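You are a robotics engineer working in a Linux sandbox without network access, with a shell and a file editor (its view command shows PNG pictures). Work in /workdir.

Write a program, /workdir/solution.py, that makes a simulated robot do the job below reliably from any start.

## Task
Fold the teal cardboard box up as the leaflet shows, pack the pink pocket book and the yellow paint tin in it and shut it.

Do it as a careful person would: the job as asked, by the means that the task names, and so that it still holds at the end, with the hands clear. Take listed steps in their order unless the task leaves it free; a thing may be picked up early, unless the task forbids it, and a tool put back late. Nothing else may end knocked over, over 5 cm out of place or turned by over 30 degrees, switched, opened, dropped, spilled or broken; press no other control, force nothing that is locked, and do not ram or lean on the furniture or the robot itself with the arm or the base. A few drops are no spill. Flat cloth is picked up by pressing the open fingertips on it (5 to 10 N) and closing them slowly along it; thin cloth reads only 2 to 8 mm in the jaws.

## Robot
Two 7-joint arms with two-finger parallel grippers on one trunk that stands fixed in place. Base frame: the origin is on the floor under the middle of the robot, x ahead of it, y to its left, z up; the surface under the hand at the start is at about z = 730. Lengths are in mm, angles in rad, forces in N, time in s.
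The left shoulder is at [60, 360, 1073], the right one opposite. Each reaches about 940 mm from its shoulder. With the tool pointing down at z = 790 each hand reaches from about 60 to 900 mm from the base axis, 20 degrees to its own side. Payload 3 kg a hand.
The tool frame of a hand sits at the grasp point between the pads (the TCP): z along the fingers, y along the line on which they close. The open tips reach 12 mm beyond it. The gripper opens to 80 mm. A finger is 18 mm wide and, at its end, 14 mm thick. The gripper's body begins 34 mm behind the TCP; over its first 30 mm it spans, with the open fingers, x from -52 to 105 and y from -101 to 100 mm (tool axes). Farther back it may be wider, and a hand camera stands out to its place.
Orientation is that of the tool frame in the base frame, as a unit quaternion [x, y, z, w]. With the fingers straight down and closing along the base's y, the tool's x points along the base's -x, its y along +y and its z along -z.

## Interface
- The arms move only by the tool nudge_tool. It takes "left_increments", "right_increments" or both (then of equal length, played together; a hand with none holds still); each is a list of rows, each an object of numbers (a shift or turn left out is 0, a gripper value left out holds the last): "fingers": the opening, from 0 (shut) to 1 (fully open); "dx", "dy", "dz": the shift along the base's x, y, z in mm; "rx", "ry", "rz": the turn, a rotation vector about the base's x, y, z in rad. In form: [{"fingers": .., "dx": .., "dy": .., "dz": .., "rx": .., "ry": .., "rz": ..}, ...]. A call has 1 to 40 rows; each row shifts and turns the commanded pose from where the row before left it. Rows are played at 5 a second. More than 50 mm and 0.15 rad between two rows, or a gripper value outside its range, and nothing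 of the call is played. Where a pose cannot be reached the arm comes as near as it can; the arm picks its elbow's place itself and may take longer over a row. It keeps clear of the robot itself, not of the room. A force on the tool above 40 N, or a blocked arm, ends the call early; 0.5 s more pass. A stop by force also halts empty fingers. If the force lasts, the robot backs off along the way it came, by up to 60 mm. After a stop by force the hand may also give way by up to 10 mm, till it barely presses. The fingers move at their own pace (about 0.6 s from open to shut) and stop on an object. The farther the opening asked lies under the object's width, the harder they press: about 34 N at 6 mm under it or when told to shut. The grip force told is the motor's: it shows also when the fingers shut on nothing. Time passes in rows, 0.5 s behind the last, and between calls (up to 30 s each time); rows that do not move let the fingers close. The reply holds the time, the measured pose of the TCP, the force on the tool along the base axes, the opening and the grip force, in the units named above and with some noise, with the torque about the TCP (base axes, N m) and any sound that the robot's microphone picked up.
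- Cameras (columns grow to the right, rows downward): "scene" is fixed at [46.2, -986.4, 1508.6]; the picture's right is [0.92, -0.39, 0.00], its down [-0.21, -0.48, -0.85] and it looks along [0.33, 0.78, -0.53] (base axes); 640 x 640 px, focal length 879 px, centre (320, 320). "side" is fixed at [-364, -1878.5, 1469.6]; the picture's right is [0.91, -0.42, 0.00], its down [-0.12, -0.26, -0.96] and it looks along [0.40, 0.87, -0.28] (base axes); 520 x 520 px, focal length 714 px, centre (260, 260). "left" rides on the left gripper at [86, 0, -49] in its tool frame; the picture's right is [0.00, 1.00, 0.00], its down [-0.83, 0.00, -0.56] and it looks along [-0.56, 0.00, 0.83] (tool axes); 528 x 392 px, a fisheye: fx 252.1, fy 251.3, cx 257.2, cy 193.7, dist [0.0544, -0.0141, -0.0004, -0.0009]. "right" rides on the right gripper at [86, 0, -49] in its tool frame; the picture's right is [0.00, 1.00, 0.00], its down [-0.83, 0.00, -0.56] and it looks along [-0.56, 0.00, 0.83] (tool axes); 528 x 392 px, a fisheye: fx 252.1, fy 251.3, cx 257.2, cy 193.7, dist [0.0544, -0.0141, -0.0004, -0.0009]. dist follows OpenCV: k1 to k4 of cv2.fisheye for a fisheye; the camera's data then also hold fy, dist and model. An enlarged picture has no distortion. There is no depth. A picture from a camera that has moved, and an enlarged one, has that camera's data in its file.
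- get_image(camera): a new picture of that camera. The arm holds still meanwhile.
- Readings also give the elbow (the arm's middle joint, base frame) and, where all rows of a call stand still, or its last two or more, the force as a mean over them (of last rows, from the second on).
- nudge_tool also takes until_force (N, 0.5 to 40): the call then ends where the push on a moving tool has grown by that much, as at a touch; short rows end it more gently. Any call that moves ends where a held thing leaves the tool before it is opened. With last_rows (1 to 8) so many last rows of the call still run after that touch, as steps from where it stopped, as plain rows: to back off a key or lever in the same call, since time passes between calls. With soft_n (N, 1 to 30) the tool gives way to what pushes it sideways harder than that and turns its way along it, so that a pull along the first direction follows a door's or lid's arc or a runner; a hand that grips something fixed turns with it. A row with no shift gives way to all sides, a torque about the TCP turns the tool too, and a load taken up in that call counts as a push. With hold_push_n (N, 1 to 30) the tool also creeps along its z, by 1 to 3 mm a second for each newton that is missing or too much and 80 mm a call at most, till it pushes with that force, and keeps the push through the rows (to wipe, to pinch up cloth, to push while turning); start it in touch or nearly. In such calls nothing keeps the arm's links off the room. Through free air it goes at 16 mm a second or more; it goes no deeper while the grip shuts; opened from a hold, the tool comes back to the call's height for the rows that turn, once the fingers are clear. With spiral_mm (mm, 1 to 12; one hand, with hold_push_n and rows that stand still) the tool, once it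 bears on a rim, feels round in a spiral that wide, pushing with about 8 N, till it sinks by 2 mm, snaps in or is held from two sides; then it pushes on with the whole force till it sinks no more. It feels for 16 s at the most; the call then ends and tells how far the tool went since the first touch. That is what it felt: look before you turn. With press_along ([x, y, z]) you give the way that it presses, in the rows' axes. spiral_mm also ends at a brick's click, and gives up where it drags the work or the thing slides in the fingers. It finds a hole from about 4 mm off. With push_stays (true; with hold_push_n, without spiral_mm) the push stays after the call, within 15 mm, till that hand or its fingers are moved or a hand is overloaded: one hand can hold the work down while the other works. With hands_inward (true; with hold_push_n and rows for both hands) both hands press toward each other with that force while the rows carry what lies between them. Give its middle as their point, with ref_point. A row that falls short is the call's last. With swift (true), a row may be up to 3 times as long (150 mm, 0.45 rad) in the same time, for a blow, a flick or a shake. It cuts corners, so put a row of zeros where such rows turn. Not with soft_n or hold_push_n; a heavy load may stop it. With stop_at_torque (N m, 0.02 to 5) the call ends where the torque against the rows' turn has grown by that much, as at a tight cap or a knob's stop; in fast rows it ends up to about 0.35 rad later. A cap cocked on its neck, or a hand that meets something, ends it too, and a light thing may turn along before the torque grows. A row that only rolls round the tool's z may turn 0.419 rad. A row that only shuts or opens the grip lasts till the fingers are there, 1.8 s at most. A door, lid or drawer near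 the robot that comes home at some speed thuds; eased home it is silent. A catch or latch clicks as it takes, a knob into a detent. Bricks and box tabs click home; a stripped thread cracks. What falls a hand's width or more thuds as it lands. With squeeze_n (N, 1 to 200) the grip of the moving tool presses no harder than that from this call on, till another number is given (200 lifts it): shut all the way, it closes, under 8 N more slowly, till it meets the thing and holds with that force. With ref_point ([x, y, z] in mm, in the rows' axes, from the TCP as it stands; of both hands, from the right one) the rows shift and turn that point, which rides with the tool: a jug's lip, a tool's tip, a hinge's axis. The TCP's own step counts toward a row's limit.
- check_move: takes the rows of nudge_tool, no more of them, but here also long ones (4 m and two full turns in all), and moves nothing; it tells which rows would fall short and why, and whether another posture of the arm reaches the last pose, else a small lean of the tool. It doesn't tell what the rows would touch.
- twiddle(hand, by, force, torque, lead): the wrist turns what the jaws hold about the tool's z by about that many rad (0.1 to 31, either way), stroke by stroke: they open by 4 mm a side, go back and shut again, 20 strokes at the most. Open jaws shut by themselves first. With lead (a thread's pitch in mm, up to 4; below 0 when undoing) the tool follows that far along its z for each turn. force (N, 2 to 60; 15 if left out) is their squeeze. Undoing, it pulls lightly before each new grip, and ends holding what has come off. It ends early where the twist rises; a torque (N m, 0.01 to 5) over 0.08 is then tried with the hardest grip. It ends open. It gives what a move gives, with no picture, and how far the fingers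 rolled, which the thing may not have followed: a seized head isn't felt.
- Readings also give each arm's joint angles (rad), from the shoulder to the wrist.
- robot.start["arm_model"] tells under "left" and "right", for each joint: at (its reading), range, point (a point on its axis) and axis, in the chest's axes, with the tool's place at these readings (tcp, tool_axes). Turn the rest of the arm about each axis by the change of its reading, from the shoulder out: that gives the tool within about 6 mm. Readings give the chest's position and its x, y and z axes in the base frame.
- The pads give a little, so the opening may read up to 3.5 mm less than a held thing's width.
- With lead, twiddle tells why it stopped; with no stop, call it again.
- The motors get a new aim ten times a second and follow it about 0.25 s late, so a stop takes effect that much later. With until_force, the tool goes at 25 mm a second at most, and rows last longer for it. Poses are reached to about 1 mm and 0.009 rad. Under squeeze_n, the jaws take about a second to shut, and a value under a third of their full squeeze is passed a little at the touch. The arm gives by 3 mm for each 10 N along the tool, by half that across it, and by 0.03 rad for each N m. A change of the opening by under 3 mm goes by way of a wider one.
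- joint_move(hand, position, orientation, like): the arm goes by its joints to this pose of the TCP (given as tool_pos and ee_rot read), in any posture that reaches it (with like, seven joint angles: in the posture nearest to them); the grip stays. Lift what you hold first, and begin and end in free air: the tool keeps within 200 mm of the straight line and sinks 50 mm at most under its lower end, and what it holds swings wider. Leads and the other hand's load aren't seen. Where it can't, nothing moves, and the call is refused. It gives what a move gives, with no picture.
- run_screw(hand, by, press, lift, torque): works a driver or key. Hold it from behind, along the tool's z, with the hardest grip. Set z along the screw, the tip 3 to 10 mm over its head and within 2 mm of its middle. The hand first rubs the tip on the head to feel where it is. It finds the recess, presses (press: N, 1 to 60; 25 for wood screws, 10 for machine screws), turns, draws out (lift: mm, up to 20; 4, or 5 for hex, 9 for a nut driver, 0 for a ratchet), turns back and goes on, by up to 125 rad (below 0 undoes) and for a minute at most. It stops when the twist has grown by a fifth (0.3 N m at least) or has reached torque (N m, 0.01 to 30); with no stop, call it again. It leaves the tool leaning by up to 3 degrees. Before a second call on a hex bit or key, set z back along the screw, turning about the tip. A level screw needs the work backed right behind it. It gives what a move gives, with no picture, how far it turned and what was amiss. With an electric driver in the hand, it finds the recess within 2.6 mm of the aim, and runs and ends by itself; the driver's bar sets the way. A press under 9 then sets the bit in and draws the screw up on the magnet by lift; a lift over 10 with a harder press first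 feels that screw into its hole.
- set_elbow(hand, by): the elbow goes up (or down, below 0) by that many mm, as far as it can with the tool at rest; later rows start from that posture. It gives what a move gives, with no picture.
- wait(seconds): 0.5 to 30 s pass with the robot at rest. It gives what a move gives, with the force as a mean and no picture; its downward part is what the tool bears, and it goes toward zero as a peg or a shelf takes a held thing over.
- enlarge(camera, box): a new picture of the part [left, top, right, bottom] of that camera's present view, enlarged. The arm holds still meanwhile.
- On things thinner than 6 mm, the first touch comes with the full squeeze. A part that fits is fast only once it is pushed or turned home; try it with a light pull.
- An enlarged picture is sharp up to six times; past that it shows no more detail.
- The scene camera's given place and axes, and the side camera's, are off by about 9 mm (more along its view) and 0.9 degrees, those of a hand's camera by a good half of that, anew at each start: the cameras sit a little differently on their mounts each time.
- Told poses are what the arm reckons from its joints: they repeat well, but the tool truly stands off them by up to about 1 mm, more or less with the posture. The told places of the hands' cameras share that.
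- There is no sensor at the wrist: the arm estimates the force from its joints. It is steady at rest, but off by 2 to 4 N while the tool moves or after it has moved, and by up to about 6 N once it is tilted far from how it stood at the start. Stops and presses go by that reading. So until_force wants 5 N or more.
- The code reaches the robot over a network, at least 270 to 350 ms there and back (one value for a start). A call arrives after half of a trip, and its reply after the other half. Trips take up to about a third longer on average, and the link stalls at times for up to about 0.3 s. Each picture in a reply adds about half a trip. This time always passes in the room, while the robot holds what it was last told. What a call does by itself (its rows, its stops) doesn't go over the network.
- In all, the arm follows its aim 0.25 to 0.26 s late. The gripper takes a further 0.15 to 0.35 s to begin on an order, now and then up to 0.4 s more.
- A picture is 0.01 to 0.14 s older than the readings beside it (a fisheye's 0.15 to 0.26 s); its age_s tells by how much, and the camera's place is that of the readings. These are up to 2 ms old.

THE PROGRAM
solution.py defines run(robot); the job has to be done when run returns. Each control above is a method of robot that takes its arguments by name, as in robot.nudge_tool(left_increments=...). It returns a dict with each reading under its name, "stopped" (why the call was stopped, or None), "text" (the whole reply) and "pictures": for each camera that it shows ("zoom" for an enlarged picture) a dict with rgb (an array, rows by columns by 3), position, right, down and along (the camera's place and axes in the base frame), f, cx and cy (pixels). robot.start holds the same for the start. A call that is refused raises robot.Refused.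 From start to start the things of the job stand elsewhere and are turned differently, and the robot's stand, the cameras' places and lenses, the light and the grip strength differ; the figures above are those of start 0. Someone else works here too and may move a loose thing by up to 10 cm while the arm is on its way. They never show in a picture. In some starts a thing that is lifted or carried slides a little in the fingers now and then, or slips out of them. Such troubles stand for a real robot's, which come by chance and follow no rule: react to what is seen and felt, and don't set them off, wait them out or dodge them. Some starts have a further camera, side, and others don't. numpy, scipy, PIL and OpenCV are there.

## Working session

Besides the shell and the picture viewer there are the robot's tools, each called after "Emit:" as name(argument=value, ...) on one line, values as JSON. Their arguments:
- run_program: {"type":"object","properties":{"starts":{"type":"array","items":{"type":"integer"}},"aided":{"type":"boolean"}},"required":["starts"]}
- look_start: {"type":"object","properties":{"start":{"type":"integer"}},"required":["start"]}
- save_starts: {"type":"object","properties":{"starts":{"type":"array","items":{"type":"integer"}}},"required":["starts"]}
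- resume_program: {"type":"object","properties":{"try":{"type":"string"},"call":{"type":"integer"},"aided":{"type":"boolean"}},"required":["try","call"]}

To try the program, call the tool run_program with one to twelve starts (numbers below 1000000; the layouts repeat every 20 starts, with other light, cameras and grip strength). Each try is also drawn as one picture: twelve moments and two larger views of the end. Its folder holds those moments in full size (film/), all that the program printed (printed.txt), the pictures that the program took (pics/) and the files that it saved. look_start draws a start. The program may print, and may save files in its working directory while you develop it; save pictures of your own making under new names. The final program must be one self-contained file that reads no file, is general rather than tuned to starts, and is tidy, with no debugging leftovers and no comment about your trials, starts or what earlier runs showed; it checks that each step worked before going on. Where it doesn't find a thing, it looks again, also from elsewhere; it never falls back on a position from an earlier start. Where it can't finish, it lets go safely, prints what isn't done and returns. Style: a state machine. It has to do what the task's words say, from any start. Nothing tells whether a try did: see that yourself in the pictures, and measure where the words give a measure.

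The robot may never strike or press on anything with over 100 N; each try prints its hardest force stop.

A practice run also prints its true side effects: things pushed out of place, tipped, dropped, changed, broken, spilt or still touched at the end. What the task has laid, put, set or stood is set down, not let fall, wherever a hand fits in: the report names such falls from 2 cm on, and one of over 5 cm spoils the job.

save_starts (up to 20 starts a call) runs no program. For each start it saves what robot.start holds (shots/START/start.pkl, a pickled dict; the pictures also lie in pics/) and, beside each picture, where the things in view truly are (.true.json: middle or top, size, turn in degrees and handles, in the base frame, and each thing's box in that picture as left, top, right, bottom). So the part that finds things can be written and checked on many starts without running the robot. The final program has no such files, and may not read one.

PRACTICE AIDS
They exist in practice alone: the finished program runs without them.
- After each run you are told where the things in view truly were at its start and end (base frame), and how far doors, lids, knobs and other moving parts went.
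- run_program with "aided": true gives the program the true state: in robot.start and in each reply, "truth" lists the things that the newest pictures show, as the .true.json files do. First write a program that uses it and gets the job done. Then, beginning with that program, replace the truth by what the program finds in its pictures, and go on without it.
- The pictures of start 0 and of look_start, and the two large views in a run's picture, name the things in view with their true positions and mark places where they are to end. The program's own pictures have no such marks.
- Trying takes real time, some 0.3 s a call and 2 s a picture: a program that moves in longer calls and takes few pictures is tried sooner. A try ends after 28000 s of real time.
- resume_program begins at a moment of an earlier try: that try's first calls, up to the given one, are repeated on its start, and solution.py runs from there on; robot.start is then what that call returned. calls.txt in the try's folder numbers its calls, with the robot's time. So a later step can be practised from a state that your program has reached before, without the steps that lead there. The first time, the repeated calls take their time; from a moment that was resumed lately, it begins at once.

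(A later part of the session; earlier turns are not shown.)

Emit:
run_program(starts=[4013,4011,4000,4008,4009,4003,4006,4015,4018,4001])

```text
start 4013: the program ran to its end; ended at 992 s after 409 calls; force stops 0; side effects: none; picture: runs/106_start4013/film.png
truly, at the start (base frame, mm): teal cardboard box middle [618.0, -23.0, 731.0], turned 44.0 degrees; pink pocket book middle [724.0, 362.0, 740.0], turned -19.0 degrees; teal cardboard box inside top [617.0, -22.0, 733.0], turned 44.0 degrees; yellow paint tin middle [605.0, 468.0, 739.0], turned 167.0 degrees; teal cardboard box front wall middle [688.0, -95.0, 731.0], turned to -0.0 degrees (shut 90.0, open 0.0); teal cardboard box wall top middle [707.0, -114.0, 731.0], turned to -0.0 degrees (shut 90.0, open 0.0); teal cardboard box left front ear middle [614.0, -170.0, 731.0], turned to -0.0 degrees (shut 90.0, open 0.0); teal cardboard box inner wall middle [726.0, -134.0, 731.0], turned to -0.0 degrees (shut 90.0, open 0.0); teal cardboard box left side middle [542.0, -97.0, 731.0], turned to 0.0 degrees (shut 90.0, open 0.0); brown sample album middle [829.0, -412.0, 1096.0], turned -90.0 degrees; teal cardboard box right front ear middle [765.0, -22.0, 731.0], turned to -0.0 degrees (shut 90.0, open 0.0); teal cardboard box lid flap middle [417.0, 182.0, 731.0], turned to 0.0 degrees (shut 90.0, open 0.0); teal cardboard box right side middle [693.0, 51.0, 731.0], turned to -0.0 degrees (shut 90.0, open 0.0); teal cardboard box back wall middle [547.0, 49.0, 731.0], turned to -0.0 degrees (shut 90.0, open 0.0); teal cardboard box left back ear middle [472.0, -25.0, 731.0], turned to 0.0 degrees (shut 90.0, open 0.0); black sample album middle [827.0, -453.0, 1083.0], turned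 -90.0 degrees
truly, at the end (base frame, mm): teal cardboard box middle [584.0, -58.0, 731.0], turned 0.0 degrees; pink pocket book middle [588.0, -87.0, 743.0], turned 0.0 degrees; teal cardboard box inside top [584.0, -56.0, 733.0], turned 0.0 degrees; yellow paint tin middle [585.0, -12.0, 742.0], turned -180.0 degrees; teal cardboard box wall top middle [584.0, -131.0, 780.0], turned to 85.6 degrees (shut 90.0, open 0.0); teal cardboard box lid flap middle [584.0, -123.0, 757.0], turned to 86.1 degrees (shut 90.0, open 0.0); teal cardboard box front wall middle [584.0, -134.0, 756.0], turned to 89.4 degrees (shut 90.0, open 0.0); teal cardboard box inner wall middle [584.0, -127.0, 756.0], turned to 93.5 degrees (shut 90.0, open 0.0); teal cardboard box lid middle [584.0, -50.0, 778.0], turned to 93.6 degrees (shut 90.0, open 0.0); teal cardboard box right front ear middle [637.0, -131.0, 756.0], turned to 89.6 degrees (shut 90.0, open 0.0); teal cardboard box left front ear middle [532.0, -131.0, 756.0], turned to 89.6 degrees (shut 90.0, open 0.0); teal cardboard box right lid wing middle [660.0, -53.0, 760.0], turned to 92.9 degrees (shut 90.0, open 0.0); teal cardboard box left lid wing middle [508.0, -53.0, 760.0], turned to 91.7 degrees (shut 90.0, open 0.0); teal cardboard box right side middle [666.0, -57.0, 756.0], turned to 89.5 degrees (shut 90.0, open 0.0); teal cardboard box left side middle [502.0, -58.0, 756.0], turned to 89.5 degrees (shut 90.0, open 0.0); teal cardboard box back wall middle [584.0, 20.0, 756.0], turned to 87.4 degrees (shut 90.0, open 0.0)
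truly, parts that move: teal cardboard box front wall turns from 90 (shut) to 0 (open) degrees: -0 at the start, -0 to 90.6 on the way, 89.4 at the end; teal cardboard box wall top turns from 90 (shut) to 0 (open) degrees: -0 at the start, -0 to 98.4 on the way, 85.6 at the end; teal cardboard box left front ear turns from 90 (shut) to 0 (open) degrees: -0 at the start, -15.8 to 92.7 on the way, 89.6 at the end; teal cardboard box inner wall turns from 90 (shut) to 0 (open) degrees: -0 at the start, -0 to 107.6 on the way, 93.5 at the end; teal cardboard box left side turns from 90 (shut) to 0 (open) degrees: 0 at the start, 0 to 143.5 on the way, 89.5 at the end; teal cardboard box right front ear turns from 90 (shut) to 0 (open) degrees: -0 at the start, -11.8 to 92.7 on the way, 89.6 at the end; teal cardboard box lid flap turns from 90 (shut) to 0 (open) degrees: 0 at the start, 0 to 132.6 on the way, 86.1 at the end; teal cardboard box right side turns from 90 (shut) to 0 (open) degrees: -0 at the start, -0 to 141.9 on the way, 89.5 at the end
Could not prise the rim of the lid off the table: the finger slid off its edge. Looking again.
Could not prise the rim of the lid off the table: the finger slid off its edge. Looking again.
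Could not prise the rim of the lid off the table: the finger slid off its edge. Looking again.
Could not prise the rim of the lid off the table: the finger slid off its edge. Looking again.
The box is folded, packed and shut.

start 4011: the program ran to its end; ended at 944 s after 363 calls; force stops 0; side effects: none; picture: runs/106_start4011/film.png
truly, at the start (base frame, mm): teal cardboard box middle [476.0, -94.0, 731.0], turned -7.0 degrees; pink pocket book middle [380.0, 308.0, 740.0], turned -3.0 degrees; teal cardboard box inside top [476.0, -93.0, 733.0], turned -7.0 degrees; yellow paint tin middle [417.0, 420.0, 739.0], turned 97.0 degrees; box leaflet middle [785.0, 35.0, 863.0], turned -80.0 degrees; teal cardboard box right back ear middle [592.0, -7.0, 731.0], turned to 0.0 degrees (shut 90.0, open 0.0); teal cardboard box right lid wing middle [594.0, 93.0, 731.0], turned to 0.0 degrees (shut 90.0, open 0.0); teal cardboard box right side middle [581.0, -107.0, 731.0], turned to -0.0 degrees (shut 90.0, open 0.0); teal cardboard box back wall middle [487.0, 6.0, 731.0], turned to -0.0 degrees (shut 90.0, open 0.0); teal cardboard box lid middle [499.0, 101.0, 731.0], turned to 0.0 degrees (shut 90.0, open 0.0); teal cardboard box right front ear middle [569.0, -208.0, 731.0], turned to -0.0 degrees (shut 90.0, open 0.0); teal cardboard box lid flap middle [509.0, 191.0, 731.0], turned to 0.0 degrees (shut 90.0, open 0.0); teal cardboard box front wall middle [464.0, -194.0, 731.0], turned to -0.0 degrees (shut 90.0, open 0.0); teal cardboard box left back ear middle [383.0, 18.0, 731.0], turned to 0.0 degrees (shut 90.0, open 0.0); teal cardboard box left lid wing middle [404.0, 115.0, 731.0], turned to 0.0 degrees (shut 90.0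, open 0.0); teal cardboard box wall top middle [461.0, -222.0, 731.0], turned to -0.0 degrees (shut 90.0, open 0.0)
truly, at the end (base frame, mm): teal cardboard box middle [448.0, -54.0, 731.0], turned 0.0 degrees; teal cardboard box inside top [448.0, -53.0, 733.0], turned 0.0 degrees; teal cardboard box wall top middle [448.0, -128.0, 780.0], turned to 86.4 degrees (shut 90.0, open 0.0); teal cardboard box right front ear middle [500.0, -128.0, 756.0], turned to 89.6 degrees (shut 90.0, open 0.0); teal cardboard box front wall middle [448.0, -131.0, 756.0], turned to 89.4 degrees (shut 90.0, open 0.0); teal cardboard box lid flap middle [448.0, -120.0, 757.0], turned to 86.0 degrees (shut 90.0, open 0.0); teal cardboard box inner wall middle [448.0, -124.0, 756.0], turned to 92.7 degrees (shut 90.0, open 0.0); teal cardboard box lid middle [448.0, -47.0, 778.0], turned to 93.7 degrees (shut 90.0, open 0.0); teal cardboard box left front ear middle [395.0, -128.0, 756.0], turned to 89.6 degrees (shut 90.0, open 0.0); teal cardboard box right lid wing middle [524.0, -50.0, 760.0], turned to 93.8 degrees (shut 90.0, open 0.0); teal cardboard box right side middle [529.0, -54.0, 756.0], turned to 89.5 degrees (shut 90.0, open 0.0); teal cardboard box right back ear middle [502.0, 19.0, 756.0], turned to 89.4 degrees (shut 90.0, open 0.0); teal cardboard box back wall middle [448.0, 23.0, 756.0], turned to 87.5 degrees (shut 90.0, open 0.0); teal cardboard box left lid wing middle [371.0, -50.0, 760.0], turned to 92.0 degrees (shut 90.0, open 0.0); teal cardboard box left side middle [366.0, -55.0, 756.0], turned to 89.5 degrees (shut 90.0, open 0.0); teal cardboard box left back ear middle [393.0, 19.0, 756.0], turned to 89.4 degrees (shut 90.0, open 0.0)
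truly, parts that move: teal cardboard box right back ear turns from 90 (shut) to 0 (open) degrees: 0 at the start, -13.3 to 90.1 on the way, 89.4 at the end; teal cardboard box right lid wing turns from 90 (shut) to 0 (open) degrees: 0 at the start, 0 to 159 on the way, 93.8 at the end; teal cardboard box right side turns from 90 (shut) to 0 (open) degrees: -0 at the start, -0 to 142.4 on the way, 89.5 at the end; teal cardboard box back wall turns from 90 (shut) to 0 (open) degrees: -0 at the start, -0.2 to 90.6 on the way, 87.5 at the end; teal cardboard box lid turns from 90 (shut) to 0 (open) degrees: 0 at the start, -0.1 to 93.7 on the way, 93.7 at the end; teal cardboard box right front ear turns from 90 (shut) to 0 (open) degrees: -0 at the start, -13 to 90.8 on the way, 89.6 at the end; teal cardboard box lid flap turns from 90 (shut) to 0 (open) degrees: 0 at the start, 0 to 134.3 on the way, 86 at the end; teal cardboard box front wall turns from 90 (shut) to 0 (open) degrees: -0 at the start, -0 to 90.5 on the way, 89.4 at the end
The box is folded, packed and shut.

start 4000: the program ran to its end; ended at 928 s after 368 calls; force stops 0; side effects: none; picture: runs/106_start4000/film.png
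truly, at the start (base frame, mm): teal cardboard box middle [433.0, -8.0, 731.0], turned -170.0 degrees; pink pocket book middle [385.0, 450.0, 740.0], turned -47.0 degrees; teal cardboard box inside top [433.0, -9.0, 733.0], turned -170.0 degrees; yellow paint tin middle [508.0, 322.0, 739.0], turned 170.0 degrees; box leaflet middle [696.0, 101.0, 863.0], turned -89.0 degrees; teal cardboard box left side middle [537.0, 11.0, 731.0], turned to -0.0 degrees (shut 90.0, open 0.0); teal cardboard box left front ear middle [519.0, 112.0, 731.0], turned to -0.0 degrees (shut 90.0, open 0.0); teal cardboard box left back ear middle [554.0, -88.0, 731.0], turned to 0.0 degrees (shut 90.0, open 0.0); teal cardboard box front wall middle [416.0, 92.0, 731.0], turned to -0.0 degrees (shut 90.0, open 0.0); teal cardboard box back wall middle [451.0, -107.0, 731.0], turned to -0.0 degrees (shut 90.0, open 0.0); teal cardboard box wall top middle [411.0, 119.0, 731.0], turned to -0.0 degrees (shut 90.0, open 0.0); teal cardboard box left lid wing middle [562.0, -187.0, 731.0], turned to 0.0 degrees (shut 90.0, open 0.0); teal cardboard box inner wall middle [406.0, 145.0, 731.0], turned to 0.0 degrees (shut 90.0, open 0.0); teal cardboard box lid middle [467.0, -201.0, 731.0], turned to 0.0 degrees (shut 90.0, open 0.0); teal cardboard box right side middle [329.0, -26.0, 731.0], turned to 0.0 degrees (shut 90.0, open 0.0); teal cardboard box right front ear middle [311.0, 75.0, 731.0], turned to -0.0 degrees (shut 90.0, open 0.0)
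truly, at the end (base frame, mm): teal cardboard box middle [375.0, 53.0, 731.0], turned -180.0 degrees; pink pocket book middle [376.0, 82.0, 743.0], turned 0.0 degrees; teal cardboard box inside top [375.0, 51.0, 733.0], turned -180.0 degrees; yellow paint tin middle [372.0, 8.0, 742.0], turned 180.0 degrees; teal cardboard box left front ear middle [427.0, 127.0, 756.0], turned to 89.6 degrees (shut 90.0, open 0.0); teal cardboard box wall top middle [375.0, 127.0, 780.0], turned to 87.1 degrees (shut 90.0, open 0.0); teal cardboard box left lid wing middle [451.0, 49.0, 760.0], turned to 94.0 degrees (shut 90.0, open 0.0); teal cardboard box left side middle [457.0, 54.0, 756.0], turned to 89.5 degrees (shut 90.0, open 0.0); teal cardboard box front wall middle [375.0, 130.0, 756.0], turned to 89.4 degrees (shut 90.0, open 0.0); teal cardboard box lid flap middle [375.0, 118.0, 757.0], turned to 86.0 degrees (shut 90.0, open 0.0); teal cardboard box inner wall middle [375.0, 123.0, 756.0], turned to 92.1 degrees (shut 90.0, open 0.0); teal cardboard box lid middle [375.0, 46.0, 778.0], turned to 93.7 degrees (shut 90.0, open 0.0); teal cardboard box left back ear middle [430.0, -20.0, 756.0], turned to 89.4 degrees (shut 90.0, open 0.0); box leaflet middle [696.0, 101.0, 863.0], turned -89.0 degrees; teal cardboard box back wall middle [376.0, -25.0, 756.0], turned to 87.5 degrees (shut 90.0, open 0.0); teal cardboard box right front ear middle [322.0, 126.0, 756.0], turned to 89.6 degrees (shut 90.0, open 0.0)
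truly, parts that move: teal cardboard box left side turns from 90 (shut) to 0 (open) degrees: -0 at the start, -0 to 144.3 on the way, 89.5 at the end; teal cardboard box left front ear turns from 90 (shut) to 0 (open) degrees: -0 at the start, -17.9 to 90.7 on the way, 89.6 at the end; teal cardboard box left back ear turns from 90 (shut) to 0 (open) degrees: 0 at the start, -18.3 to 90.1 on the way, 89.4 at the end; teal cardboard box front wall turns from 90 (shut) to 0 (open) degrees: -0 at the start, -0.1 to 90.5 on the way, 89.4 at the end; teal cardboard box back wall turns from 90 (shut) to 0 (open) degrees: -0 at the start, -0.6 to 90.6 on the way, 87.5 at the end; teal cardboard box wall top turns from 90 (shut) to 0 (open) degrees: -0 at the start, -0 to 97.6 on the way, 87.1 at the end; teal cardboard box left lid wing turns from 90 (shut) to 0 (open) degrees: 0 at the start, 0 to 159.4 on the way, 94 at the end; teal cardboard box inner wall turns from 90 (shut) to 0 (open) degrees: 0 at the start, -1.3 to 111 on the way, 92.1 at the end
The box is folded, packed and shut.

start 4008: the program ran to its end; ended at 997 s after 406 calls; force stops 0; side effects: none; picture: runs/106_start4008/film.png
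truly, at the start (base frame, mm): teal cardboard box middle [478.0, -91.0, 731.0], turned -5.0 degrees; pink pocket book middle [467.0, 407.0, 740.0], turned -69.0 degrees; teal cardboard box inside top [478.0, -89.0, 733.0], turned -5.0 degrees; yellow paint tin middle [599.0, 356.0, 739.0], turned 105.0 degrees; teal cardboard box right side middle [583.0, -101.0, 731.0], turned to -0.0 degrees (shut 90.0, open 0.0); brown sample album middle [729.0, -412.0, 1096.0], turned -90.0 degrees; teal cardboard box right front ear middle [573.0, -203.0, 731.0], turned to -0.0 degrees (shut 90.0, open 0.0); teal cardboard box right back ear middle [593.0, -1.0, 731.0], turned to 0.0 degrees (shut 90.0, open 0.0); box leaflet middle [826.0, 31.0, 863.0], turned -107.0 degrees; black sample album middle [727.0, -453.0, 1083.0], turned -90.0 degrees; teal cardboard box front wall middle [468.0, -191.0, 731.0], turned to -0.0 degrees (shut 90.0, open 0.0); teal cardboard box back wall middle [488.0, 10.0, 731.0], turned to -0.0 degrees (shut 90.0, open 0.0); teal cardboard box wall top middle [466.0, -218.0, 731.0], turned to -0.0 degrees (shut 90.0, open 0.0); teal cardboard box inner wall middle [463.0, -245.0, 731.0], turned to 0.0 degrees (shut 90.0, open 0.0); teal cardboard box right lid wing middle [592.0, 99.0, 731.0], turned to 0.0 degrees (shut 90.0, open 0.0); teal cardboard box lid flap middle [505.0, 195.0, 731.0], turned to 0.0 degrees (shut 90.0, open 0.0)
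truly, at the end (base frame, mm): teal cardboard box middle [459.0, -52.0, 731.0], turned 0.0 degrees; pink pocket book middle [460.0, -81.0, 743.0], turned -1.0 degrees; teal cardboard box inside top [459.0, -50.0, 733.0], turned 0.0 degrees; yellow paint tin middle [461.0, -7.0, 742.0], turned 180.0 degrees; teal cardboard box wall top middle [458.0, -125.0, 780.0], turned to 88.2 degrees (shut 90.0, open 0.0); teal cardboard box right front ear middle [510.0, -126.0, 756.0], turned to 89.6 degrees (shut 90.0, open 0.0); teal cardboard box lid flap middle [458.0, -117.0, 758.0], turned to 86.4 degrees (shut 90.0, open 0.0); teal cardboard box front wall middle [458.0, -129.0, 756.0], turned to 89.4 degrees (shut 90.0, open 0.0); teal cardboard box inner wall middle [458.0, -122.0, 756.0], turned to 91.0 degrees (shut 90.0, open 0.0); teal cardboard box lid middle [459.0, -45.0, 779.0], turned to 93.3 degrees (shut 90.0, open 0.0); teal cardboard box left front ear middle [406.0, -125.0, 756.0], turned to 89.6 degrees (shut 90.0, open 0.0); teal cardboard box right lid wing middle [535.0, -48.0, 760.0], turned to 93.3 degrees (shut 90.0, open 0.0); teal cardboard box right side middle [540.0, -53.0, 756.0], turned to 89.5 degrees (shut 90.0, open 0.0); teal cardboard box back wall middle [459.0, 26.0, 756.0], turned to 87.4 degrees (shut 90.0, open 0.0); teal cardboard box right back ear middle [514.0, 21.0, 756.0], turned to 89.4 degrees (shut 90.0, open 0.0); teal cardboard box left lid wing middle [382.0, -47.0, 760.0], turned to 91.8 degrees (shut 90.0, open 0.0)
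truly, parts that move: teal cardboard box right side turns from 90 (shut) to 0 (open) degrees: -0 at the start, -0 to 143.5 on the way, 89.5 at the end; teal cardboard box right front ear turns from 90 (shut) to 0 (open) degrees: -0 at the start, -16 to 90.6 on the way, 89.6 at the end; teal cardboard box right back ear turns from 90 (shut) to 0 (open) degrees: 0 at the start, -16.4 to 90.1 on the way, 89.4 at the end; teal cardboard box front wall turns from 90 (shut) to 0 (open) degrees: -0 at the start, -0 to 90.5 on the way, 89.4 at the end; teal cardboard box back wall turns from 90 (shut) to 0 (open) degrees: -0 at the start, -0.7 to 90.6 on the way, 87.4 at the end; teal cardboard box wall top turns from 90 (shut) to 0 (open) degrees: -0 at the start, -0 to 98.2 on the way, 88.2 at the end; teal cardboard box inner wall turns from 90 (shut) to 0 (open) degrees: 0 at the start, -1.6 to 107.5 on the way, 91 at the end; teal cardboard box right lid wing turns from 90 (shut) to 0 (open) degrees: 0 at the start, 0 to 158.3 on the way, 93.3 at the end
The box is folded, packed and shut.

start 4009: the program ran to its end; ended at 974 s after 397 calls; force stops 0; side effects: none; picture: runs/106_start4009/film.png
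truly, at the start (base frame, mm): teal cardboard box middle [587.0, 21.0, 731.0], turned 134.0 degrees; pink pocket book middle [443.0, 374.0, 740.0], turned -128.0 degrees; teal cardboard box inside top [586.0, 20.0, 733.0], turned 134.0 degrees; yellow paint tin middle [608.0, 332.0, 739.0], turned 35.0 degrees; teal cardboard box back wall middle [514.0, -49.0, 731.0], turned to -0.0 degrees (shut 90.0, open 0.0); teal cardboard box lid middle [446.0, -115.0, 731.0], turned to 0.0 degrees (shut 90.0, open 0.0); teal cardboard box right back ear middle [442.0, 28.0, 731.0], turned to 0.0 degrees (shut 90.0, open 0.0); teal cardboard box right lid wing middle [377.0, -48.0, 731.0], turned to 0.0 degrees (shut 90.0, open 0.0); teal cardboard box left back ear middle [588.0, -125.0, 731.0], turned to 0.0 degrees (shut 90.0, open 0.0); teal cardboard box left lid wing middle [509.0, -186.0, 731.0], turned to 0.0 degrees (shut 90.0, open 0.0); teal cardboard box lid flap middle [380.0, -178.0, 731.0], turned to 0.0 degrees (shut 90.0, open 0.0); teal cardboard box right front ear middle [588.0, 168.0, 731.0], turned to -0.0 degrees (shut 90.0, open 0.0); teal cardboard box right side middle [514.0, 97.0, 731.0], turned to 0.0 degrees (shut 90.0, open 0.0); teal cardboard box left side middle [660.0, -55.0, 731.0], turned to -0.0 degrees (shut 90.0, open 0.0); teal cardboard box front wall middle [660.0, 91.0, 731.0], turned to -0.0 degrees (shut 90.0, open 0.0); teal cardboard box wall top middle [680.0, 110.0, 731.0], turned to -0.0 degrees (shut 90.0, open 0.0)
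truly, at the end (base frame, mm): teal cardboard box middle [494.0, 55.0, 731.0], turned 180.0 degrees; pink pocket book middle [497.0, 83.0, 743.0], turned 179.0 degrees; teal cardboard box inside top [494.0, 53.0, 733.0], turned 180.0 degrees; yellow paint tin middle [495.0, 10.0, 742.0], turned 0.0 degrees; teal cardboard box wall top middle [495.0, 128.0, 780.0], turned to 86.7 degrees (shut 90.0, open 0.0); teal cardboard box front wall middle [495.0, 132.0, 756.0], turned to 89.4 degrees (shut 90.0, open 0.0); teal cardboard box inner wall middle [495.0, 124.0, 756.0], turned to 92.4 degrees (shut 90.0, open 0.0); teal cardboard box lid flap middle [494.0, 120.0, 757.0], turned to 85.9 degrees (shut 90.0, open 0.0); teal cardboard box lid middle [494.0, 48.0, 778.0], turned to 93.8 degrees (shut 90.0, open 0.0); teal cardboard box right front ear middle [442.0, 128.0, 756.0], turned to 89.6 degrees (shut 90.0, open 0.0); teal cardboard box left front ear middle [547.0, 128.0, 756.0], turned to 89.6 degrees (shut 90.0, open 0.0); teal cardboard box right lid wing middle [418.0, 50.0, 760.0], turned to 91.7 degrees (shut 90.0, open 0.0); teal cardboard box left lid wing middle [570.0, 50.0, 760.0], turned to 92.7 degrees (shut 90.0, open 0.0); teal cardboard box back wall middle [494.0, -23.0, 756.0], turned to 87.5 degrees (shut 90.0, open 0.0); teal cardboard box right side middle [413.0, 55.0, 756.0], turned to 89.5 degrees (shut 90.0, open 0.0); teal cardboard box left side middle [576.0, 54.0, 756.0], turned to 89.5 degrees (shut 90.0, open 0.0)
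truly, parts that move: teal cardboard box back wall turns from 90 (shut) to 0 (open) degrees: -0 at the start, -0.2 to 90.5 on the way, 87.5 at the end; teal cardboard box lid turns from 90 (shut) to 0 (open) degrees: 0 at the start, -0.1 to 93.8 on the way, 93.8 at the end; teal cardboard box right back ear turns from 90 (shut) to 0 (open) degrees: 0 at the start, -18.6 to 90.1 on the way, 89.4 at the end; teal cardboard box right lid wing turns from 90 (shut) to 0 (open) degrees: 0 at the start, 0 to 158.9 on the way, 91.7 at the end; teal cardboard box left back ear turns from 90 (shut) to 0 (open) degrees: 0 at the start, -16.9 to 90.1 on the way, 89.4 at the end; teal cardboard box left lid wing turns from 90 (shut) to 0 (open) degrees: 0 at the start, 0 to 157.2 on the way, 92.7 at the end; teal cardboard box lid flap turns from 90 (shut) to 0 (open) degrees: 0 at the start, 0 to 131.2 on the way, 85.9 at the end; teal cardboard box right front ear turns from 90 (shut) to 0 (open) degrees: -0 at the start, -18.3 to 90.9 on the way, 89.6 at the end
Could not carry the pocket book: it slipped out of the fingers. Looking again.
The box is folded, packed and shut.

start 4003: the program ran to its end; ended at 1005 s after 403 calls; force stops 0; side effects: none; picture: runs/106_start4003/film.png
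truly, at the start (base frame, mm): teal cardboard box middle [469.0, 57.0, 731.0], turned -166.0 degrees; pink pocket book middle [351.0, 377.0, 740.0], turned 121.0 degrees; teal cardboard box inside top [470.0, 56.0, 733.0], turned -166.0 degrees; yellow paint tin middle [537.0, 371.0, 739.0], turned 111.0 degrees; teal cardboard box back wall middle [493.0, -41.0, 731.0], turned to -0.0 degrees (shut 90.0, open 0.0); teal cardboard box left back ear middle [596.0, -15.0, 731.0], turned to 0.0 degrees (shut 90.0, open 0.0); teal cardboard box left side middle [572.0, 82.0, 731.0], turned to -0.0 degrees (shut 90.0, open 0.0); teal cardboard box lid middle [516.0, -133.0, 731.0], turned to 0.0 degrees (shut 90.0, open 0.0); teal cardboard box left lid wing middle [609.0, -114.0, 731.0], turned to 0.0 degrees (shut 90.0, open 0.0); teal cardboard box right back ear middle [391.0, -65.0, 731.0], turned to 0.0 degrees (shut 90.0, open 0.0); teal cardboard box right side middle [367.0, 32.0, 731.0], turned to -0.0 degrees (shut 90.0, open 0.0); teal cardboard box right lid wing middle [424.0, -159.0, 731.0], turned to 0.0 degrees (shut 90.0, open 0.0); teal cardboard box front wall middle [446.0, 155.0, 731.0], turned to -0.0 degrees (shut 90.0, open 0.0); teal cardboard box left front ear middle [548.0, 182.0, 731.0], turned to -0.0 degrees (shut 90.0, open 0.0); box leaflet middle [742.0, 148.0, 863.0], turned -94.0 degrees; teal cardboard box lid flap middle [537.0, -222.0, 731.0], turned to 0.0 degrees (shut 90.0, open 0.0)
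truly, at the end (base frame, mm): teal cardboard box middle [399.0, 58.0, 731.0], turned -180.0 degrees; teal cardboard box inside top [399.0, 57.0, 733.0], turned -180.0 degrees; teal cardboard box wall top middle [398.0, 132.0, 780.0], turned to 87.6 degrees (shut 90.0, open 0.0); teal cardboard box left front ear middle [450.0, 132.0, 756.0], turned to 89.6 degrees (shut 90.0, open 0.0); teal cardboard box left lid wing middle [475.0, 55.0, 759.0], turned to 93.4 degrees (shut 90.0, open 0.0); teal cardboard box left side middle [480.0, 59.0, 756.0], turned to 89.5 degrees (shut 90.0, open 0.0); teal cardboard box front wall middle [398.0, 135.0, 756.0], turned to 89.4 degrees (shut 90.0, open 0.0); teal cardboard box inner wall middle [398.0, 128.0, 756.0], turned to 91.6 degrees (shut 90.0, open 0.0); teal cardboard box lid flap middle [398.0, 124.0, 756.0], turned to 85.7 degrees (shut 90.0, open 0.0); teal cardboard box lid middle [399.0, 51.0, 778.0], turned to 94.0 degrees (shut 90.0, open 0.0); teal cardboard box left back ear middle [454.0, -15.0, 756.0], turned to 89.4 degrees (shut 90.0, open 0.0); teal cardboard box right front ear middle [346.0, 131.0, 756.0], turned to 89.6 degrees (shut 90.0, open 0.0); teal cardboard box back wall middle [399.0, -19.0, 756.0], turned to 87.5 degrees (shut 90.0, open 0.0); teal cardboard box right lid wing middle [322.0, 53.0, 759.0], turned to 91.8 degrees (shut 90.0, open 0.0); teal cardboard box right side middle [317.0, 58.0, 756.0], turned to 89.5 degrees (shut 90.0, open 0.0); teal cardboard box right back ear middle [345.0, -16.0, 756.0], turned to 89.4 degrees (shut 90.0, open 0.0)
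truly, parts that move: teal cardboard box back wall turns from 90 (shut) to 0 (open) degrees: -0 at the start, -0.5 to 90.6 on the way, 87.5 at the end; teal cardboard box left back ear turns from 90 (shut) to 0 (open) degrees: 0 at the start, -18.6 to 90.5 on the way, 89.4 at the end; teal cardboard box left side turns from 90 (shut) to 0 (open) degrees: -0 at the start, -0 to 144.4 on the way, 89.5 at the end; teal cardboard box lid turns from 90 (shut) to 0 (open) degrees: 0 at the start, -0.2 to 94 on the way, 94 at the end; teal cardboard box left lid wing turns from 90 (shut) to 0 (open) degrees: 0 at the start, 0 to 158.3 on the way, 93.4 at the end; teal cardboard box right back ear turns from 90 (shut) to 0 (open) degrees: 0 at the start, -13.1 to 90.5 on the way, 89.4 at the end; teal cardboard box right side turns from 90 (shut) to 0 (open) degrees: -0 at the start, -0 to 142.4 on the way, 89.5 at the end; teal cardboard box right lid wing turns from 90 (shut) to 0 (open) degrees: 0 at the start, 0 to 160 on the way, 91.8 at the end
The box is folded, packed and shut.

start 4006: the program ran to its end; ended at 897 s after 349 calls; force stops 0; side effects: none; picture: runs/106_start4006/film.png
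truly, at the start (base frame, mm): teal cardboard box middle [429.0, -12.0, 731.0], turned 5.0 degrees; pink pocket book middle [390.0, 406.0, 740.0], turned 140.0 degrees; teal cardboard box inside top [429.0, -11.0, 733.0], turned 5.0 degrees; yellow paint tin middle [521.0, 395.0, 739.0], turned -83.0 degrees; teal cardboard box right side middle [534.0, -3.0, 731.0], turned to -0.0 degrees (shut 90.0, open 0.0); teal cardboard box front wall middle [438.0, -113.0, 731.0], turned to -0.0 degrees (shut 90.0, open 0.0); teal cardboard box right front ear middle [543.0, -105.0, 731.0], turned to -0.0 degrees (shut 90.0, open 0.0); teal cardboard box wall top middle [440.0, -140.0, 731.0], turned to -0.0 degrees (shut 90.0, open 0.0); teal cardboard box inner wall middle [443.0, -167.0, 731.0], turned to 0.0 degrees (shut 90.0, open 0.0); teal cardboard box back wall middle [420.0, 88.0, 731.0], turned to -0.0 degrees (shut 90.0, open 0.0); teal cardboard box right back ear middle [525.0, 97.0, 731.0], turned to 0.0 degrees (shut 90.0, open 0.0); teal cardboard box left side middle [324.0, -22.0, 731.0], turned to -0.0 degrees (shut 90.0, open 0.0); teal cardboard box left front ear middle [333.0, -124.0, 731.0], turned to -0.0 degrees (shut 90.0, open 0.0); teal cardboard box lid flap middle [404.0, 274.0, 731.0], turned to 0.0 degrees (shut 90.0, open 0.0); box leaflet middle [724.0, 101.0, 863.0], turned -90.0 degrees; teal cardboard box left back ear middle [315.0, 78.0, 731.0], turned to 0.0 degrees (shut 90.0, open 0.0)
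truly, at the end (base frame, mm): teal cardboard box middle [358.0, -57.0, 731.0], turned -1.0 degrees; pink pocket book middle [359.0, -86.0, 743.0], turned 180.0 degrees; teal cardboard box inside top [358.0, -55.0, 733.0], turned -1.0 degrees; teal cardboard box wall top middle [356.0, -131.0, 780.0], turned to 88.4 degrees (shut 90.0, open 0.0); teal cardboard box right lid wing middle [434.0, -54.0, 760.0], turned to 92.6 degrees (shut 90.0, open 0.0); teal cardboard box right side middle [439.0, -59.0, 756.0], turned to 89.5 degrees (shut 90.0, open 0.0); teal cardboard box lid flap middle [356.0, -122.0, 757.0], turned to 86.1 degrees (shut 90.0, open 0.0); teal cardboard box front wall middle [356.0, -134.0, 756.0], turned to 89.4 degrees (shut 90.0, open 0.0); teal cardboard box inner wall middle [356.0, -127.0, 756.0], turned to 90.7 degrees (shut 90.0, open 0.0); teal cardboard box lid middle [358.0, -50.0, 778.0], turned to 93.6 degrees (shut 90.0, open 0.0); teal cardboard box right back ear middle [414.0, 15.0, 756.0], turned to 89.4 degrees (shut 90.0, open 0.0); teal cardboard box back wall middle [359.0, 21.0, 756.0], turned to 87.4 degrees (shut 90.0, open 0.0); teal cardboard box left front ear middle [304.0, -130.0, 756.0], turned to 89.6 degrees (shut 90.0, open 0.0); box leaflet middle [724.0, 101.0, 863.0], turned -90.0 degrees; teal cardboard box left back ear middle [304.0, 17.0, 756.0], turned to 89.4 degrees (shut 90.0, open 0.0); teal cardboard box left lid wing middle [281.0, -51.0, 760.0], turned to 91.9 degrees (shut 90.0, open 0.0)
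truly, parts that move: teal cardboard box right side turns from 90 (shut) to 0 (open) degrees: -0 at the start, -0 to 145.1 on the way, 89.5 at the end; teal cardboard box front wall turns from 90 (shut) to 0 (open) degrees: -0 at the start, -0 to 90.5 on the way, 89.4 at the end; teal cardboard box right front ear turns from 90 (shut) to 0 (open) degrees: -0 at the start, -20 to 90.6 on the way, 89.6 at the end; teal cardboard box wall top turns from 90 (shut) to 0 (open) degrees: -0 at the start, -0 to 97.4 on the way, 88.4 at the end; teal cardboard box inner wall turns from 90 (shut) to 0 (open) degrees: 0 at the start, -0.5 to 107.1 on the way, 90.7 at the end; teal cardboard box back wall turns from 90 (shut) to 0 (open) degrees: -0 at the start, -0.7 to 90.6 on the way, 87.4 at the end; teal cardboard box right back ear turns from 90 (shut) to 0 (open) degrees: 0 at the start, -20.4 to 90.1 on the way, 89.4 at the end; teal cardboard box left side turns from 90 (shut) to 0 (open) degrees: -0 at the start, -0 to 143.7 on the way, 89.5 at the end
The box is folded, packed and shut.

start 4015: the program ran to its end; ended at 857 s after 347 calls; force stops 0; side effects: none; picture: runs/106_start4015/film.png
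truly, at the start (base frame, mm): teal cardboard box middle [454.0, 91.0, 731.0], turned -168.0 degrees; pink pocket book middle [503.0, 390.0, 740.0], turned -37.0 degrees; teal cardboard box inside top [455.0, 89.0, 733.0], turned -168.0 degrees; yellow paint tin middle [690.0, 389.0, 739.0], turned -134.0 degrees; teal cardboard box back wall middle [476.0, -8.0, 731.0], turned to -0.0 degrees (shut 90.0, open 0.0); teal cardboard box lid middle [496.0, -101.0, 731.0], turned to 0.0 degrees (shut 90.0, open 0.0); teal cardboard box right back ear middle [373.0, -30.0, 731.0], turned to 0.0 degrees (shut 90.0, open 0.0); teal cardboard box left back ear middle [579.0, 16.0, 731.0], turned to 0.0 degrees (shut 90.0, open 0.0); teal cardboard box right lid wing middle [404.0, -124.0, 731.0], turned to 0.0 degrees (shut 90.0, open 0.0); teal cardboard box left lid wing middle [590.0, -83.0, 731.0], turned to 0.0 degrees (shut 90.0, open 0.0); teal cardboard box lid flap middle [516.0, -190.0, 731.0], turned to 0.0 degrees (shut 90.0, open 0.0); teal cardboard box inner wall middle [421.0, 242.0, 731.0], turned to 0.0 degrees (shut 90.0, open 0.0); teal cardboard box right side middle [351.0, 68.0, 731.0], turned to 0.0 degrees (shut 90.0, open 0.0); teal cardboard box left side middle [557.0, 114.0, 731.0], turned to -0.0 degrees (shut 90.0, open 0.0); teal cardboard box wall top middle [427.0, 216.0, 731.0], turned to -0.0 degrees (shut 90.0, open 0.0); teal cardboard box front wall middle [433.0, 189.0, 731.0], turned to -0.0 degrees (shut 90.0, open 0.0)
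truly, at the end (base frame, mm): teal cardboard box middle [482.0, 56.0, 731.0], turned -180.0 degrees; pink pocket book middle [485.0, 83.0, 743.0], turned 0.0 degrees; teal cardboard box inside top [482.0, 54.0, 733.0], turned -180.0 degrees; yellow paint tin middle [482.0, 11.0, 742.0], turned -179.0 degrees; teal cardboard box wall top middle [481.0, 130.0, 780.0], turned to 84.4 degrees (shut 90.0, open 0.0); teal cardboard box lid flap middle [481.0, 121.0, 758.0], turned to 86.2 degrees (shut 90.0, open 0.0); teal cardboard box inner wall middle [481.0, 126.0, 756.0], turned to 94.7 degrees (shut 90.0, open 0.0); teal cardboard box front wall middle [481.0, 133.0, 756.0], turned to 89.4 degrees (shut 90.0, open 0.0); teal cardboard box left front ear middle [534.0, 130.0, 756.0], turned to 89.6 degrees (shut 90.0, open 0.0); teal cardboard box lid middle [482.0, 49.0, 778.0], turned to 93.4 degrees (shut 90.0, open 0.0); teal cardboard box right front ear middle [429.0, 129.0, 756.0], turned to 89.6 degrees (shut 90.0, open 0.0); teal cardboard box left lid wing middle [557.0, 52.0, 760.0], turned to 94.1 degrees (shut 90.0, open 0.0); teal cardboard box left side middle [563.0, 56.0, 756.0], turned to 89.5 degrees (shut 90.0, open 0.0); teal cardboard box right lid wing middle [405.0, 51.0, 760.0], turned to 91.7 degrees (shut 90.0, open 0.0); teal cardboard box back wall middle [482.0, -22.0, 756.0], turned to 87.4 degrees (shut 90.0, open 0.0); teal cardboard box right side middle [400.0, 56.0, 756.0], turned to 89.5 degrees (shut 90.0, open 0.0)
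truly, parts that move: teal cardboard box back wall turns from 90 (shut) to 0 (open) degrees: -0 at the start, -0.2 to 90.6 on the way, 87.4 at the end; teal cardboard box lid turns from 90 (shut) to 0 (open) degrees: 0 at the start, -0.1 to 93.4 on the way, 93.4 at the end; teal cardboard box right back ear turns from 90 (shut) to 0 (open) degrees: 0 at the start, -11.6 to 90.1 on the way, 89.4 at the end; teal cardboard box left back ear turns from 90 (shut) to 0 (open) degrees: 0 at the start, -18.9 to 90.1 on the way, 89.4 at the end; teal cardboard box right lid wing turns from 90 (shut) to 0 (open) degrees: 0 at the start, 0 to 158.2 on the way, 91.7 at the end; teal cardboard box left lid wing turns from 90 (shut) to 0 (open) degrees: 0 at the start, 0 to 160.1 on the way, 94.1 at the end; teal cardboard box lid flap turns from 90 (shut) to 0 (open) degrees: 0 at the start, -0.1 to 133.7 on the way, 86.2 at the end; teal cardboard box inner wall turns from 90 (shut) to 0 (open) degrees: 0 at the start, 0 to 107.5 on the way, 94.7 at the end
The box is folded, packed and shut.

start 4018: the program ran to its end; ended at 1649 s after 894 calls; force stops 1, the hardest at 40 N; side effects: none; picture: runs/106_start4018/film.png
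truly, at the start (base frame, mm): teal cardboard box middle [411.0, -1.0, 731.0], turned 20.0 degrees; pink pocket book middle [339.0, 469.0, 740.0], turned -156.0 degrees; teal cardboard box inside top [410.0, 0.0, 733.0], turned 20.0 degrees; yellow paint tin middle [547.0, 434.0, 739.0], turned 108.0 degrees; teal cardboard box lid flap middle [315.0, 269.0, 731.0], turned to 0.0 degrees (shut 90.0, open 0.0); teal cardboard box right lid wing middle [434.0, 218.0, 731.0], turned to 0.0 degrees (shut 90.0, open 0.0); teal cardboard box lid middle [345.0, 184.0, 731.0], turned to 0.0 degrees (shut 90.0, open 0.0); teal cardboard box front wall middle [445.0, -96.0, 731.0], turned to -0.0 degrees (shut 90.0, open 0.0); teal cardboard box wall top middle [454.0, -122.0, 731.0], turned to -0.0 degrees (shut 90.0, open 0.0); teal cardboard box left side middle [311.0, -37.0, 731.0], turned to 0.0 degrees (shut 90.0, open 0.0); teal cardboard box left front ear middle [346.0, -133.0, 731.0], turned to -0.0 degrees (shut 90.0, open 0.0); teal cardboard box inner wall middle [463.0, -148.0, 731.0], turned to 0.0 degrees (shut 90.0, open 0.0); teal cardboard box right side middle [511.0, 34.0, 731.0], turned to -0.0 degrees (shut 90.0, open 0.0); teal cardboard box back wall middle [377.0, 94.0, 731.0], turned to -0.0 degrees (shut 90.0, open 0.0); teal cardboard box right front ear middle [545.0, -63.0, 731.0], turned to -0.0 degrees (shut 90.0, open 0.0); teal cardboard box left back ear middle [278.0, 58.0, 731.0], turned to 0.0 degrees (shut 90.0, open 0.0)
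truly, at the end (base frame, mm): teal cardboard box middle [367.0, -52.0, 731.0], turned -1.0 degrees; pink pocket book middle [339.0, 469.0, 740.0], turned -156.0 degrees; teal cardboard box inside top [367.0, -51.0, 733.0], turned -1.0 degrees; yellow paint tin middle [547.0, 434.0, 739.0], turned 108.0 degrees; teal cardboard box right lid wing middle [447.0, 145.0, 754.0], turned to 93.8 degrees (shut 90.0, open 0.0); teal cardboard box right front ear middle [419.0, -127.0, 756.0], turned to 89.6 degrees (shut 90.0, open 0.0); teal cardboard box wall top middle [366.0, -126.0, 780.0], turned to 87.5 degrees (shut 90.0, open 0.0); teal cardboard box right side middle [449.0, -54.0, 756.0], turned to 89.1 degrees (shut 90.0, open 0.0); teal cardboard box front wall middle [366.0, -129.0, 756.0], turned to 89.4 degrees (shut 90.0, open 0.0); teal cardboard box inner wall middle [366.0, -122.0, 756.0], turned to 91.6 degrees (shut 90.0, open 0.0); teal cardboard box lid flap middle [372.0, 218.0, 758.0], turned to 78.1 degrees (shut 90.0, open 0.0); teal cardboard box right back ear middle [424.0, 22.0, 756.0], turned to 84.4 degrees (shut 90.0, open 0.0); teal cardboard box lid middle [371.0, 144.0, 736.0], turned to 0.3 degrees (shut 90.0, open 0.0); teal cardboard box left front ear middle [313.0, -125.0, 756.0], turned to 89.6 degrees (shut 90.0, open 0.0); teal cardboard box back wall middle [369.0, 48.0, 732.0], turned to 2.0 degrees (shut 90.0, open 0.0); teal cardboard box left lid wing middle [295.0, 147.0, 754.0], turned to 94.0 degrees (shut 90.0, open 0.0)
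truly, parts that move: teal cardboard box lid flap turns from 90 (shut) to 0 (open) degrees: 0 at the start, 0 to 133.6 on the way, 78.1 at the end; teal cardboard box right lid wing turns from 90 (shut) to 0 (open) degrees: 0 at the start, 0 to 158.8 on the way, 93.8 at the end; teal cardboard box lid turns from 90 (shut) to 0 (open) degrees: 0 at the start, -0.1 to 15.4 on the way, 0.3 at the end; teal cardboard box front wall turns from 90 (shut) to 0 (open) degrees: -0 at the start, -0 to 90.6 on the way, 89.4 at the end; teal cardboard box wall top turns from 90 (shut) to 0 (open) degrees: -0 at the start, -0 to 98.2 on the way, 87.5 at the end; teal cardboard box left side turns from 90 (shut) to 0 (open) degrees: 0 at the start, 0 to 142 on the way, 89.1 at the end; teal cardboard box left front ear turns from 90 (shut) to 0 (open) degrees: -0 at the start, -12.1 to 92.2 on the way, 89.6 at the end; teal cardboard box inner wall turns from 90 (shut) to 0 (open) degrees: 0 at the start, -0.7 to 108.5 on the way, 91.6 at the end
Could not pack the pocket book: it is not in view. Looking again.
Could not pack the pocket book: it is not in view. Looking again.
Could not pack the pocket book: it is not in view. Looking again.
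Could not pack the pocket book: it is not in view. Looking again.
Could not pack the pocket book: it is not in view. Looking again.
Could not pack the pocket book: it is not in view. Looking again.
Could not pack the pocket book: it is not in view. Looking again.
Could not pack the pocket book: it is not in view. Looking again.
Could not pack the pocket book: it is not in view. Looking again.
Could not pack the pocket book: it is not in view. Looking again.
Could not pack the pocket book: it is not in view. Looking again.
Could not pack the pocket book: it is not in view. Looking again.
Could not pack the pocket book: it is not in view. Looking again.
Could not pack the pocket book: it is not in view. Looking again.
Could not pack the pocket book: it is not in view. Looking again.
Could not pack the pocket book: it is not in view. Looking again.
Could not pack the pocket book: it is not in view. Looking again.
Could not pack the pocket book: it is not in view. Looking again.
Could not pack the pocket book: it is not in view. Looking again.
Could not pack the pocket book: it is not in view. Looking again.
Could not pack the pocket book: it is not in view. Looking again.
Could not pack the pocket book: it is not in view. Looking again.
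Could not pack the pocket book: it is not in view. Looking again.
Could not pack the pocket book: it is not in view. Looking again.
Could not pack the pocket book: it is not in view. Looking again.
Not done: pack the pocket book; pack the paint tin; shut the lid.

start 4001: the program ran to its end; ended at 1013 s after 412 calls; force stops 1, the hardest at 40 N; side effects: none; picture: runs/106_start4001/film.png
truly, at the start (base frame, mm): teal cardboard box middle [443.0, -54.0, 731.0], turned 10.0 degrees; pink pocket book middle [557.0, 314.0, 740.0], turned -97.0 degrees; teal cardboard box inside top [443.0, -53.0, 733.0], turned 10.0 degrees; yellow paint tin middle [429.0, 437.0, 739.0], turned -117.0 degrees; teal cardboard box right front ear middle [565.0, -137.0, 731.0], turned to -0.0 degrees (shut 90.0, open 0.0); teal cardboard box right side middle [547.0, -36.0, 731.0], turned to -0.0 degrees (shut 90.0, open 0.0); teal cardboard box front wall middle [461.0, -154.0, 731.0], turned to -0.0 degrees (shut 90.0, open 0.0); teal cardboard box wall top middle [466.0, -181.0, 731.0], turned to -0.0 degrees (shut 90.0, open 0.0); teal cardboard box inner wall middle [470.0, -207.0, 731.0], turned to 0.0 degrees (shut 90.0, open 0.0); teal cardboard box right back ear middle [529.0, 63.0, 731.0], turned to 0.0 degrees (shut 90.0, open 0.0); teal cardboard box lid flap middle [393.0, 228.0, 731.0], turned to 0.0 degrees (shut 90.0, open 0.0); teal cardboard box back wall middle [425.0, 45.0, 731.0], turned to -0.0 degrees (shut 90.0, open 0.0); brown sample album middle [679.0, -412.0, 1096.0], turned -90.0 degrees; teal cardboard box left front ear middle [357.0, -174.0, 731.0], turned to -0.0 degrees (shut 90.0, open 0.0); teal cardboard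 box left side middle [339.0, -73.0, 731.0], turned to -0.0 degrees (shut 90.0, open 0.0); teal cardboard box right lid wing middle [502.0, 158.0, 731.0], turned to 0.0 degrees (shut 90.0, open 0.0)
truly, at the end (base frame, mm): teal cardboard box middle [459.0, -54.0, 731.0], turned -1.0 degrees; pink pocket book middle [461.0, -83.0, 743.0], turned 180.0 degrees; teal cardboard box inside top [459.0, -52.0, 733.0], turned -1.0 degrees; yellow paint tin middle [464.0, -9.0, 742.0], turned 180.0 degrees; teal cardboard box wall top middle [458.0, -127.0, 780.0], turned to 87.7 degrees (shut 90.0, open 0.0); teal cardboard box right front ear middle [511.0, -128.0, 756.0], turned to 89.6 degrees (shut 90.0, open 0.0); teal cardboard box front wall middle [458.0, -130.0, 756.0], turned to 89.4 degrees (shut 90.0, open 0.0); teal cardboard box inner wall middle [458.0, -123.0, 756.0], turned to 91.5 degrees (shut 90.0, open 0.0); teal cardboard box lid flap middle [459.0, -119.0, 757.0], turned to 85.9 degrees (shut 90.0, open 0.0); teal cardboard box lid middle [460.0, -46.0, 778.0], turned to 93.8 degrees (shut 90.0, open 0.0); teal cardboard box left front ear middle [406.0, -126.0, 756.0], turned to 89.6 degrees (shut 90.0, open 0.0); teal cardboard box right lid wing middle [536.0, -50.0, 760.0], turned to 93.1 degrees (shut 90.0, open 0.0); teal cardboard box right side middle [541.0, -55.0, 756.0], turned to 89.6 degrees (shut 90.0, open 0.0); teal cardboard box back wall middle [461.0, 24.0, 756.0], turned to 87.5 degrees (shut 90.0, open 0.0); teal cardboard box right back ear middle [515.0, 19.0, 756.0], turned to 89.4 degrees (shut 90.0, open 0.0); teal cardboard box left lid wing middle [383.0, -48.0, 760.0], turned to 92.0 degrees (shut 90.0, open 0.0)
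truly, parts that move: teal cardboard box right front ear turns from 90 (shut) to 0 (open) degrees: -0 at the start, -18.2 to 90.6 on the way, 89.6 at the end; teal cardboard box right side turns from 90 (shut) to 0 (open) degrees: -0 at the start, -0 to 144.4 on the way, 89.6 at the end; teal cardboard box front wall turns from 90 (shut) to 0 (open) degrees: -0 at the start, -0 to 90.5 on the way, 89.4 at the end; teal cardboard box wall top turns from 90 (shut) to 0 (open) degrees: -0 at the start, -0 to 97.9 on the way, 87.7 at the end; teal cardboard box inner wall turns from 90 (shut) to 0 (open) degrees: 0 at the start, -0.6 to 102.1 on the way, 91.5 at the end; teal cardboard box right back ear turns from 90 (shut) to 0 (open) degrees: 0 at the start, -18.5 to 92.1 on the way, 89.4 at the end; teal cardboard box lid flap turns from 90 (shut) to 0 (open) degrees: 0 at the start, 0 to 131.5 on the way, 85.9 at the end; teal cardboard box back wall turns from 90 (shut) to 0 (open) degrees: -0 at the start, -0.1 to 90.6 on the way, 87.5 at the end
Could not shut the lid: the box seems to have moved. Looking again.
Could not shut the lid: the box seems to have moved. Looking again.
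Could not shut the lid: the box seems to have moved. Looking again.
Not done: shut the lid.
```

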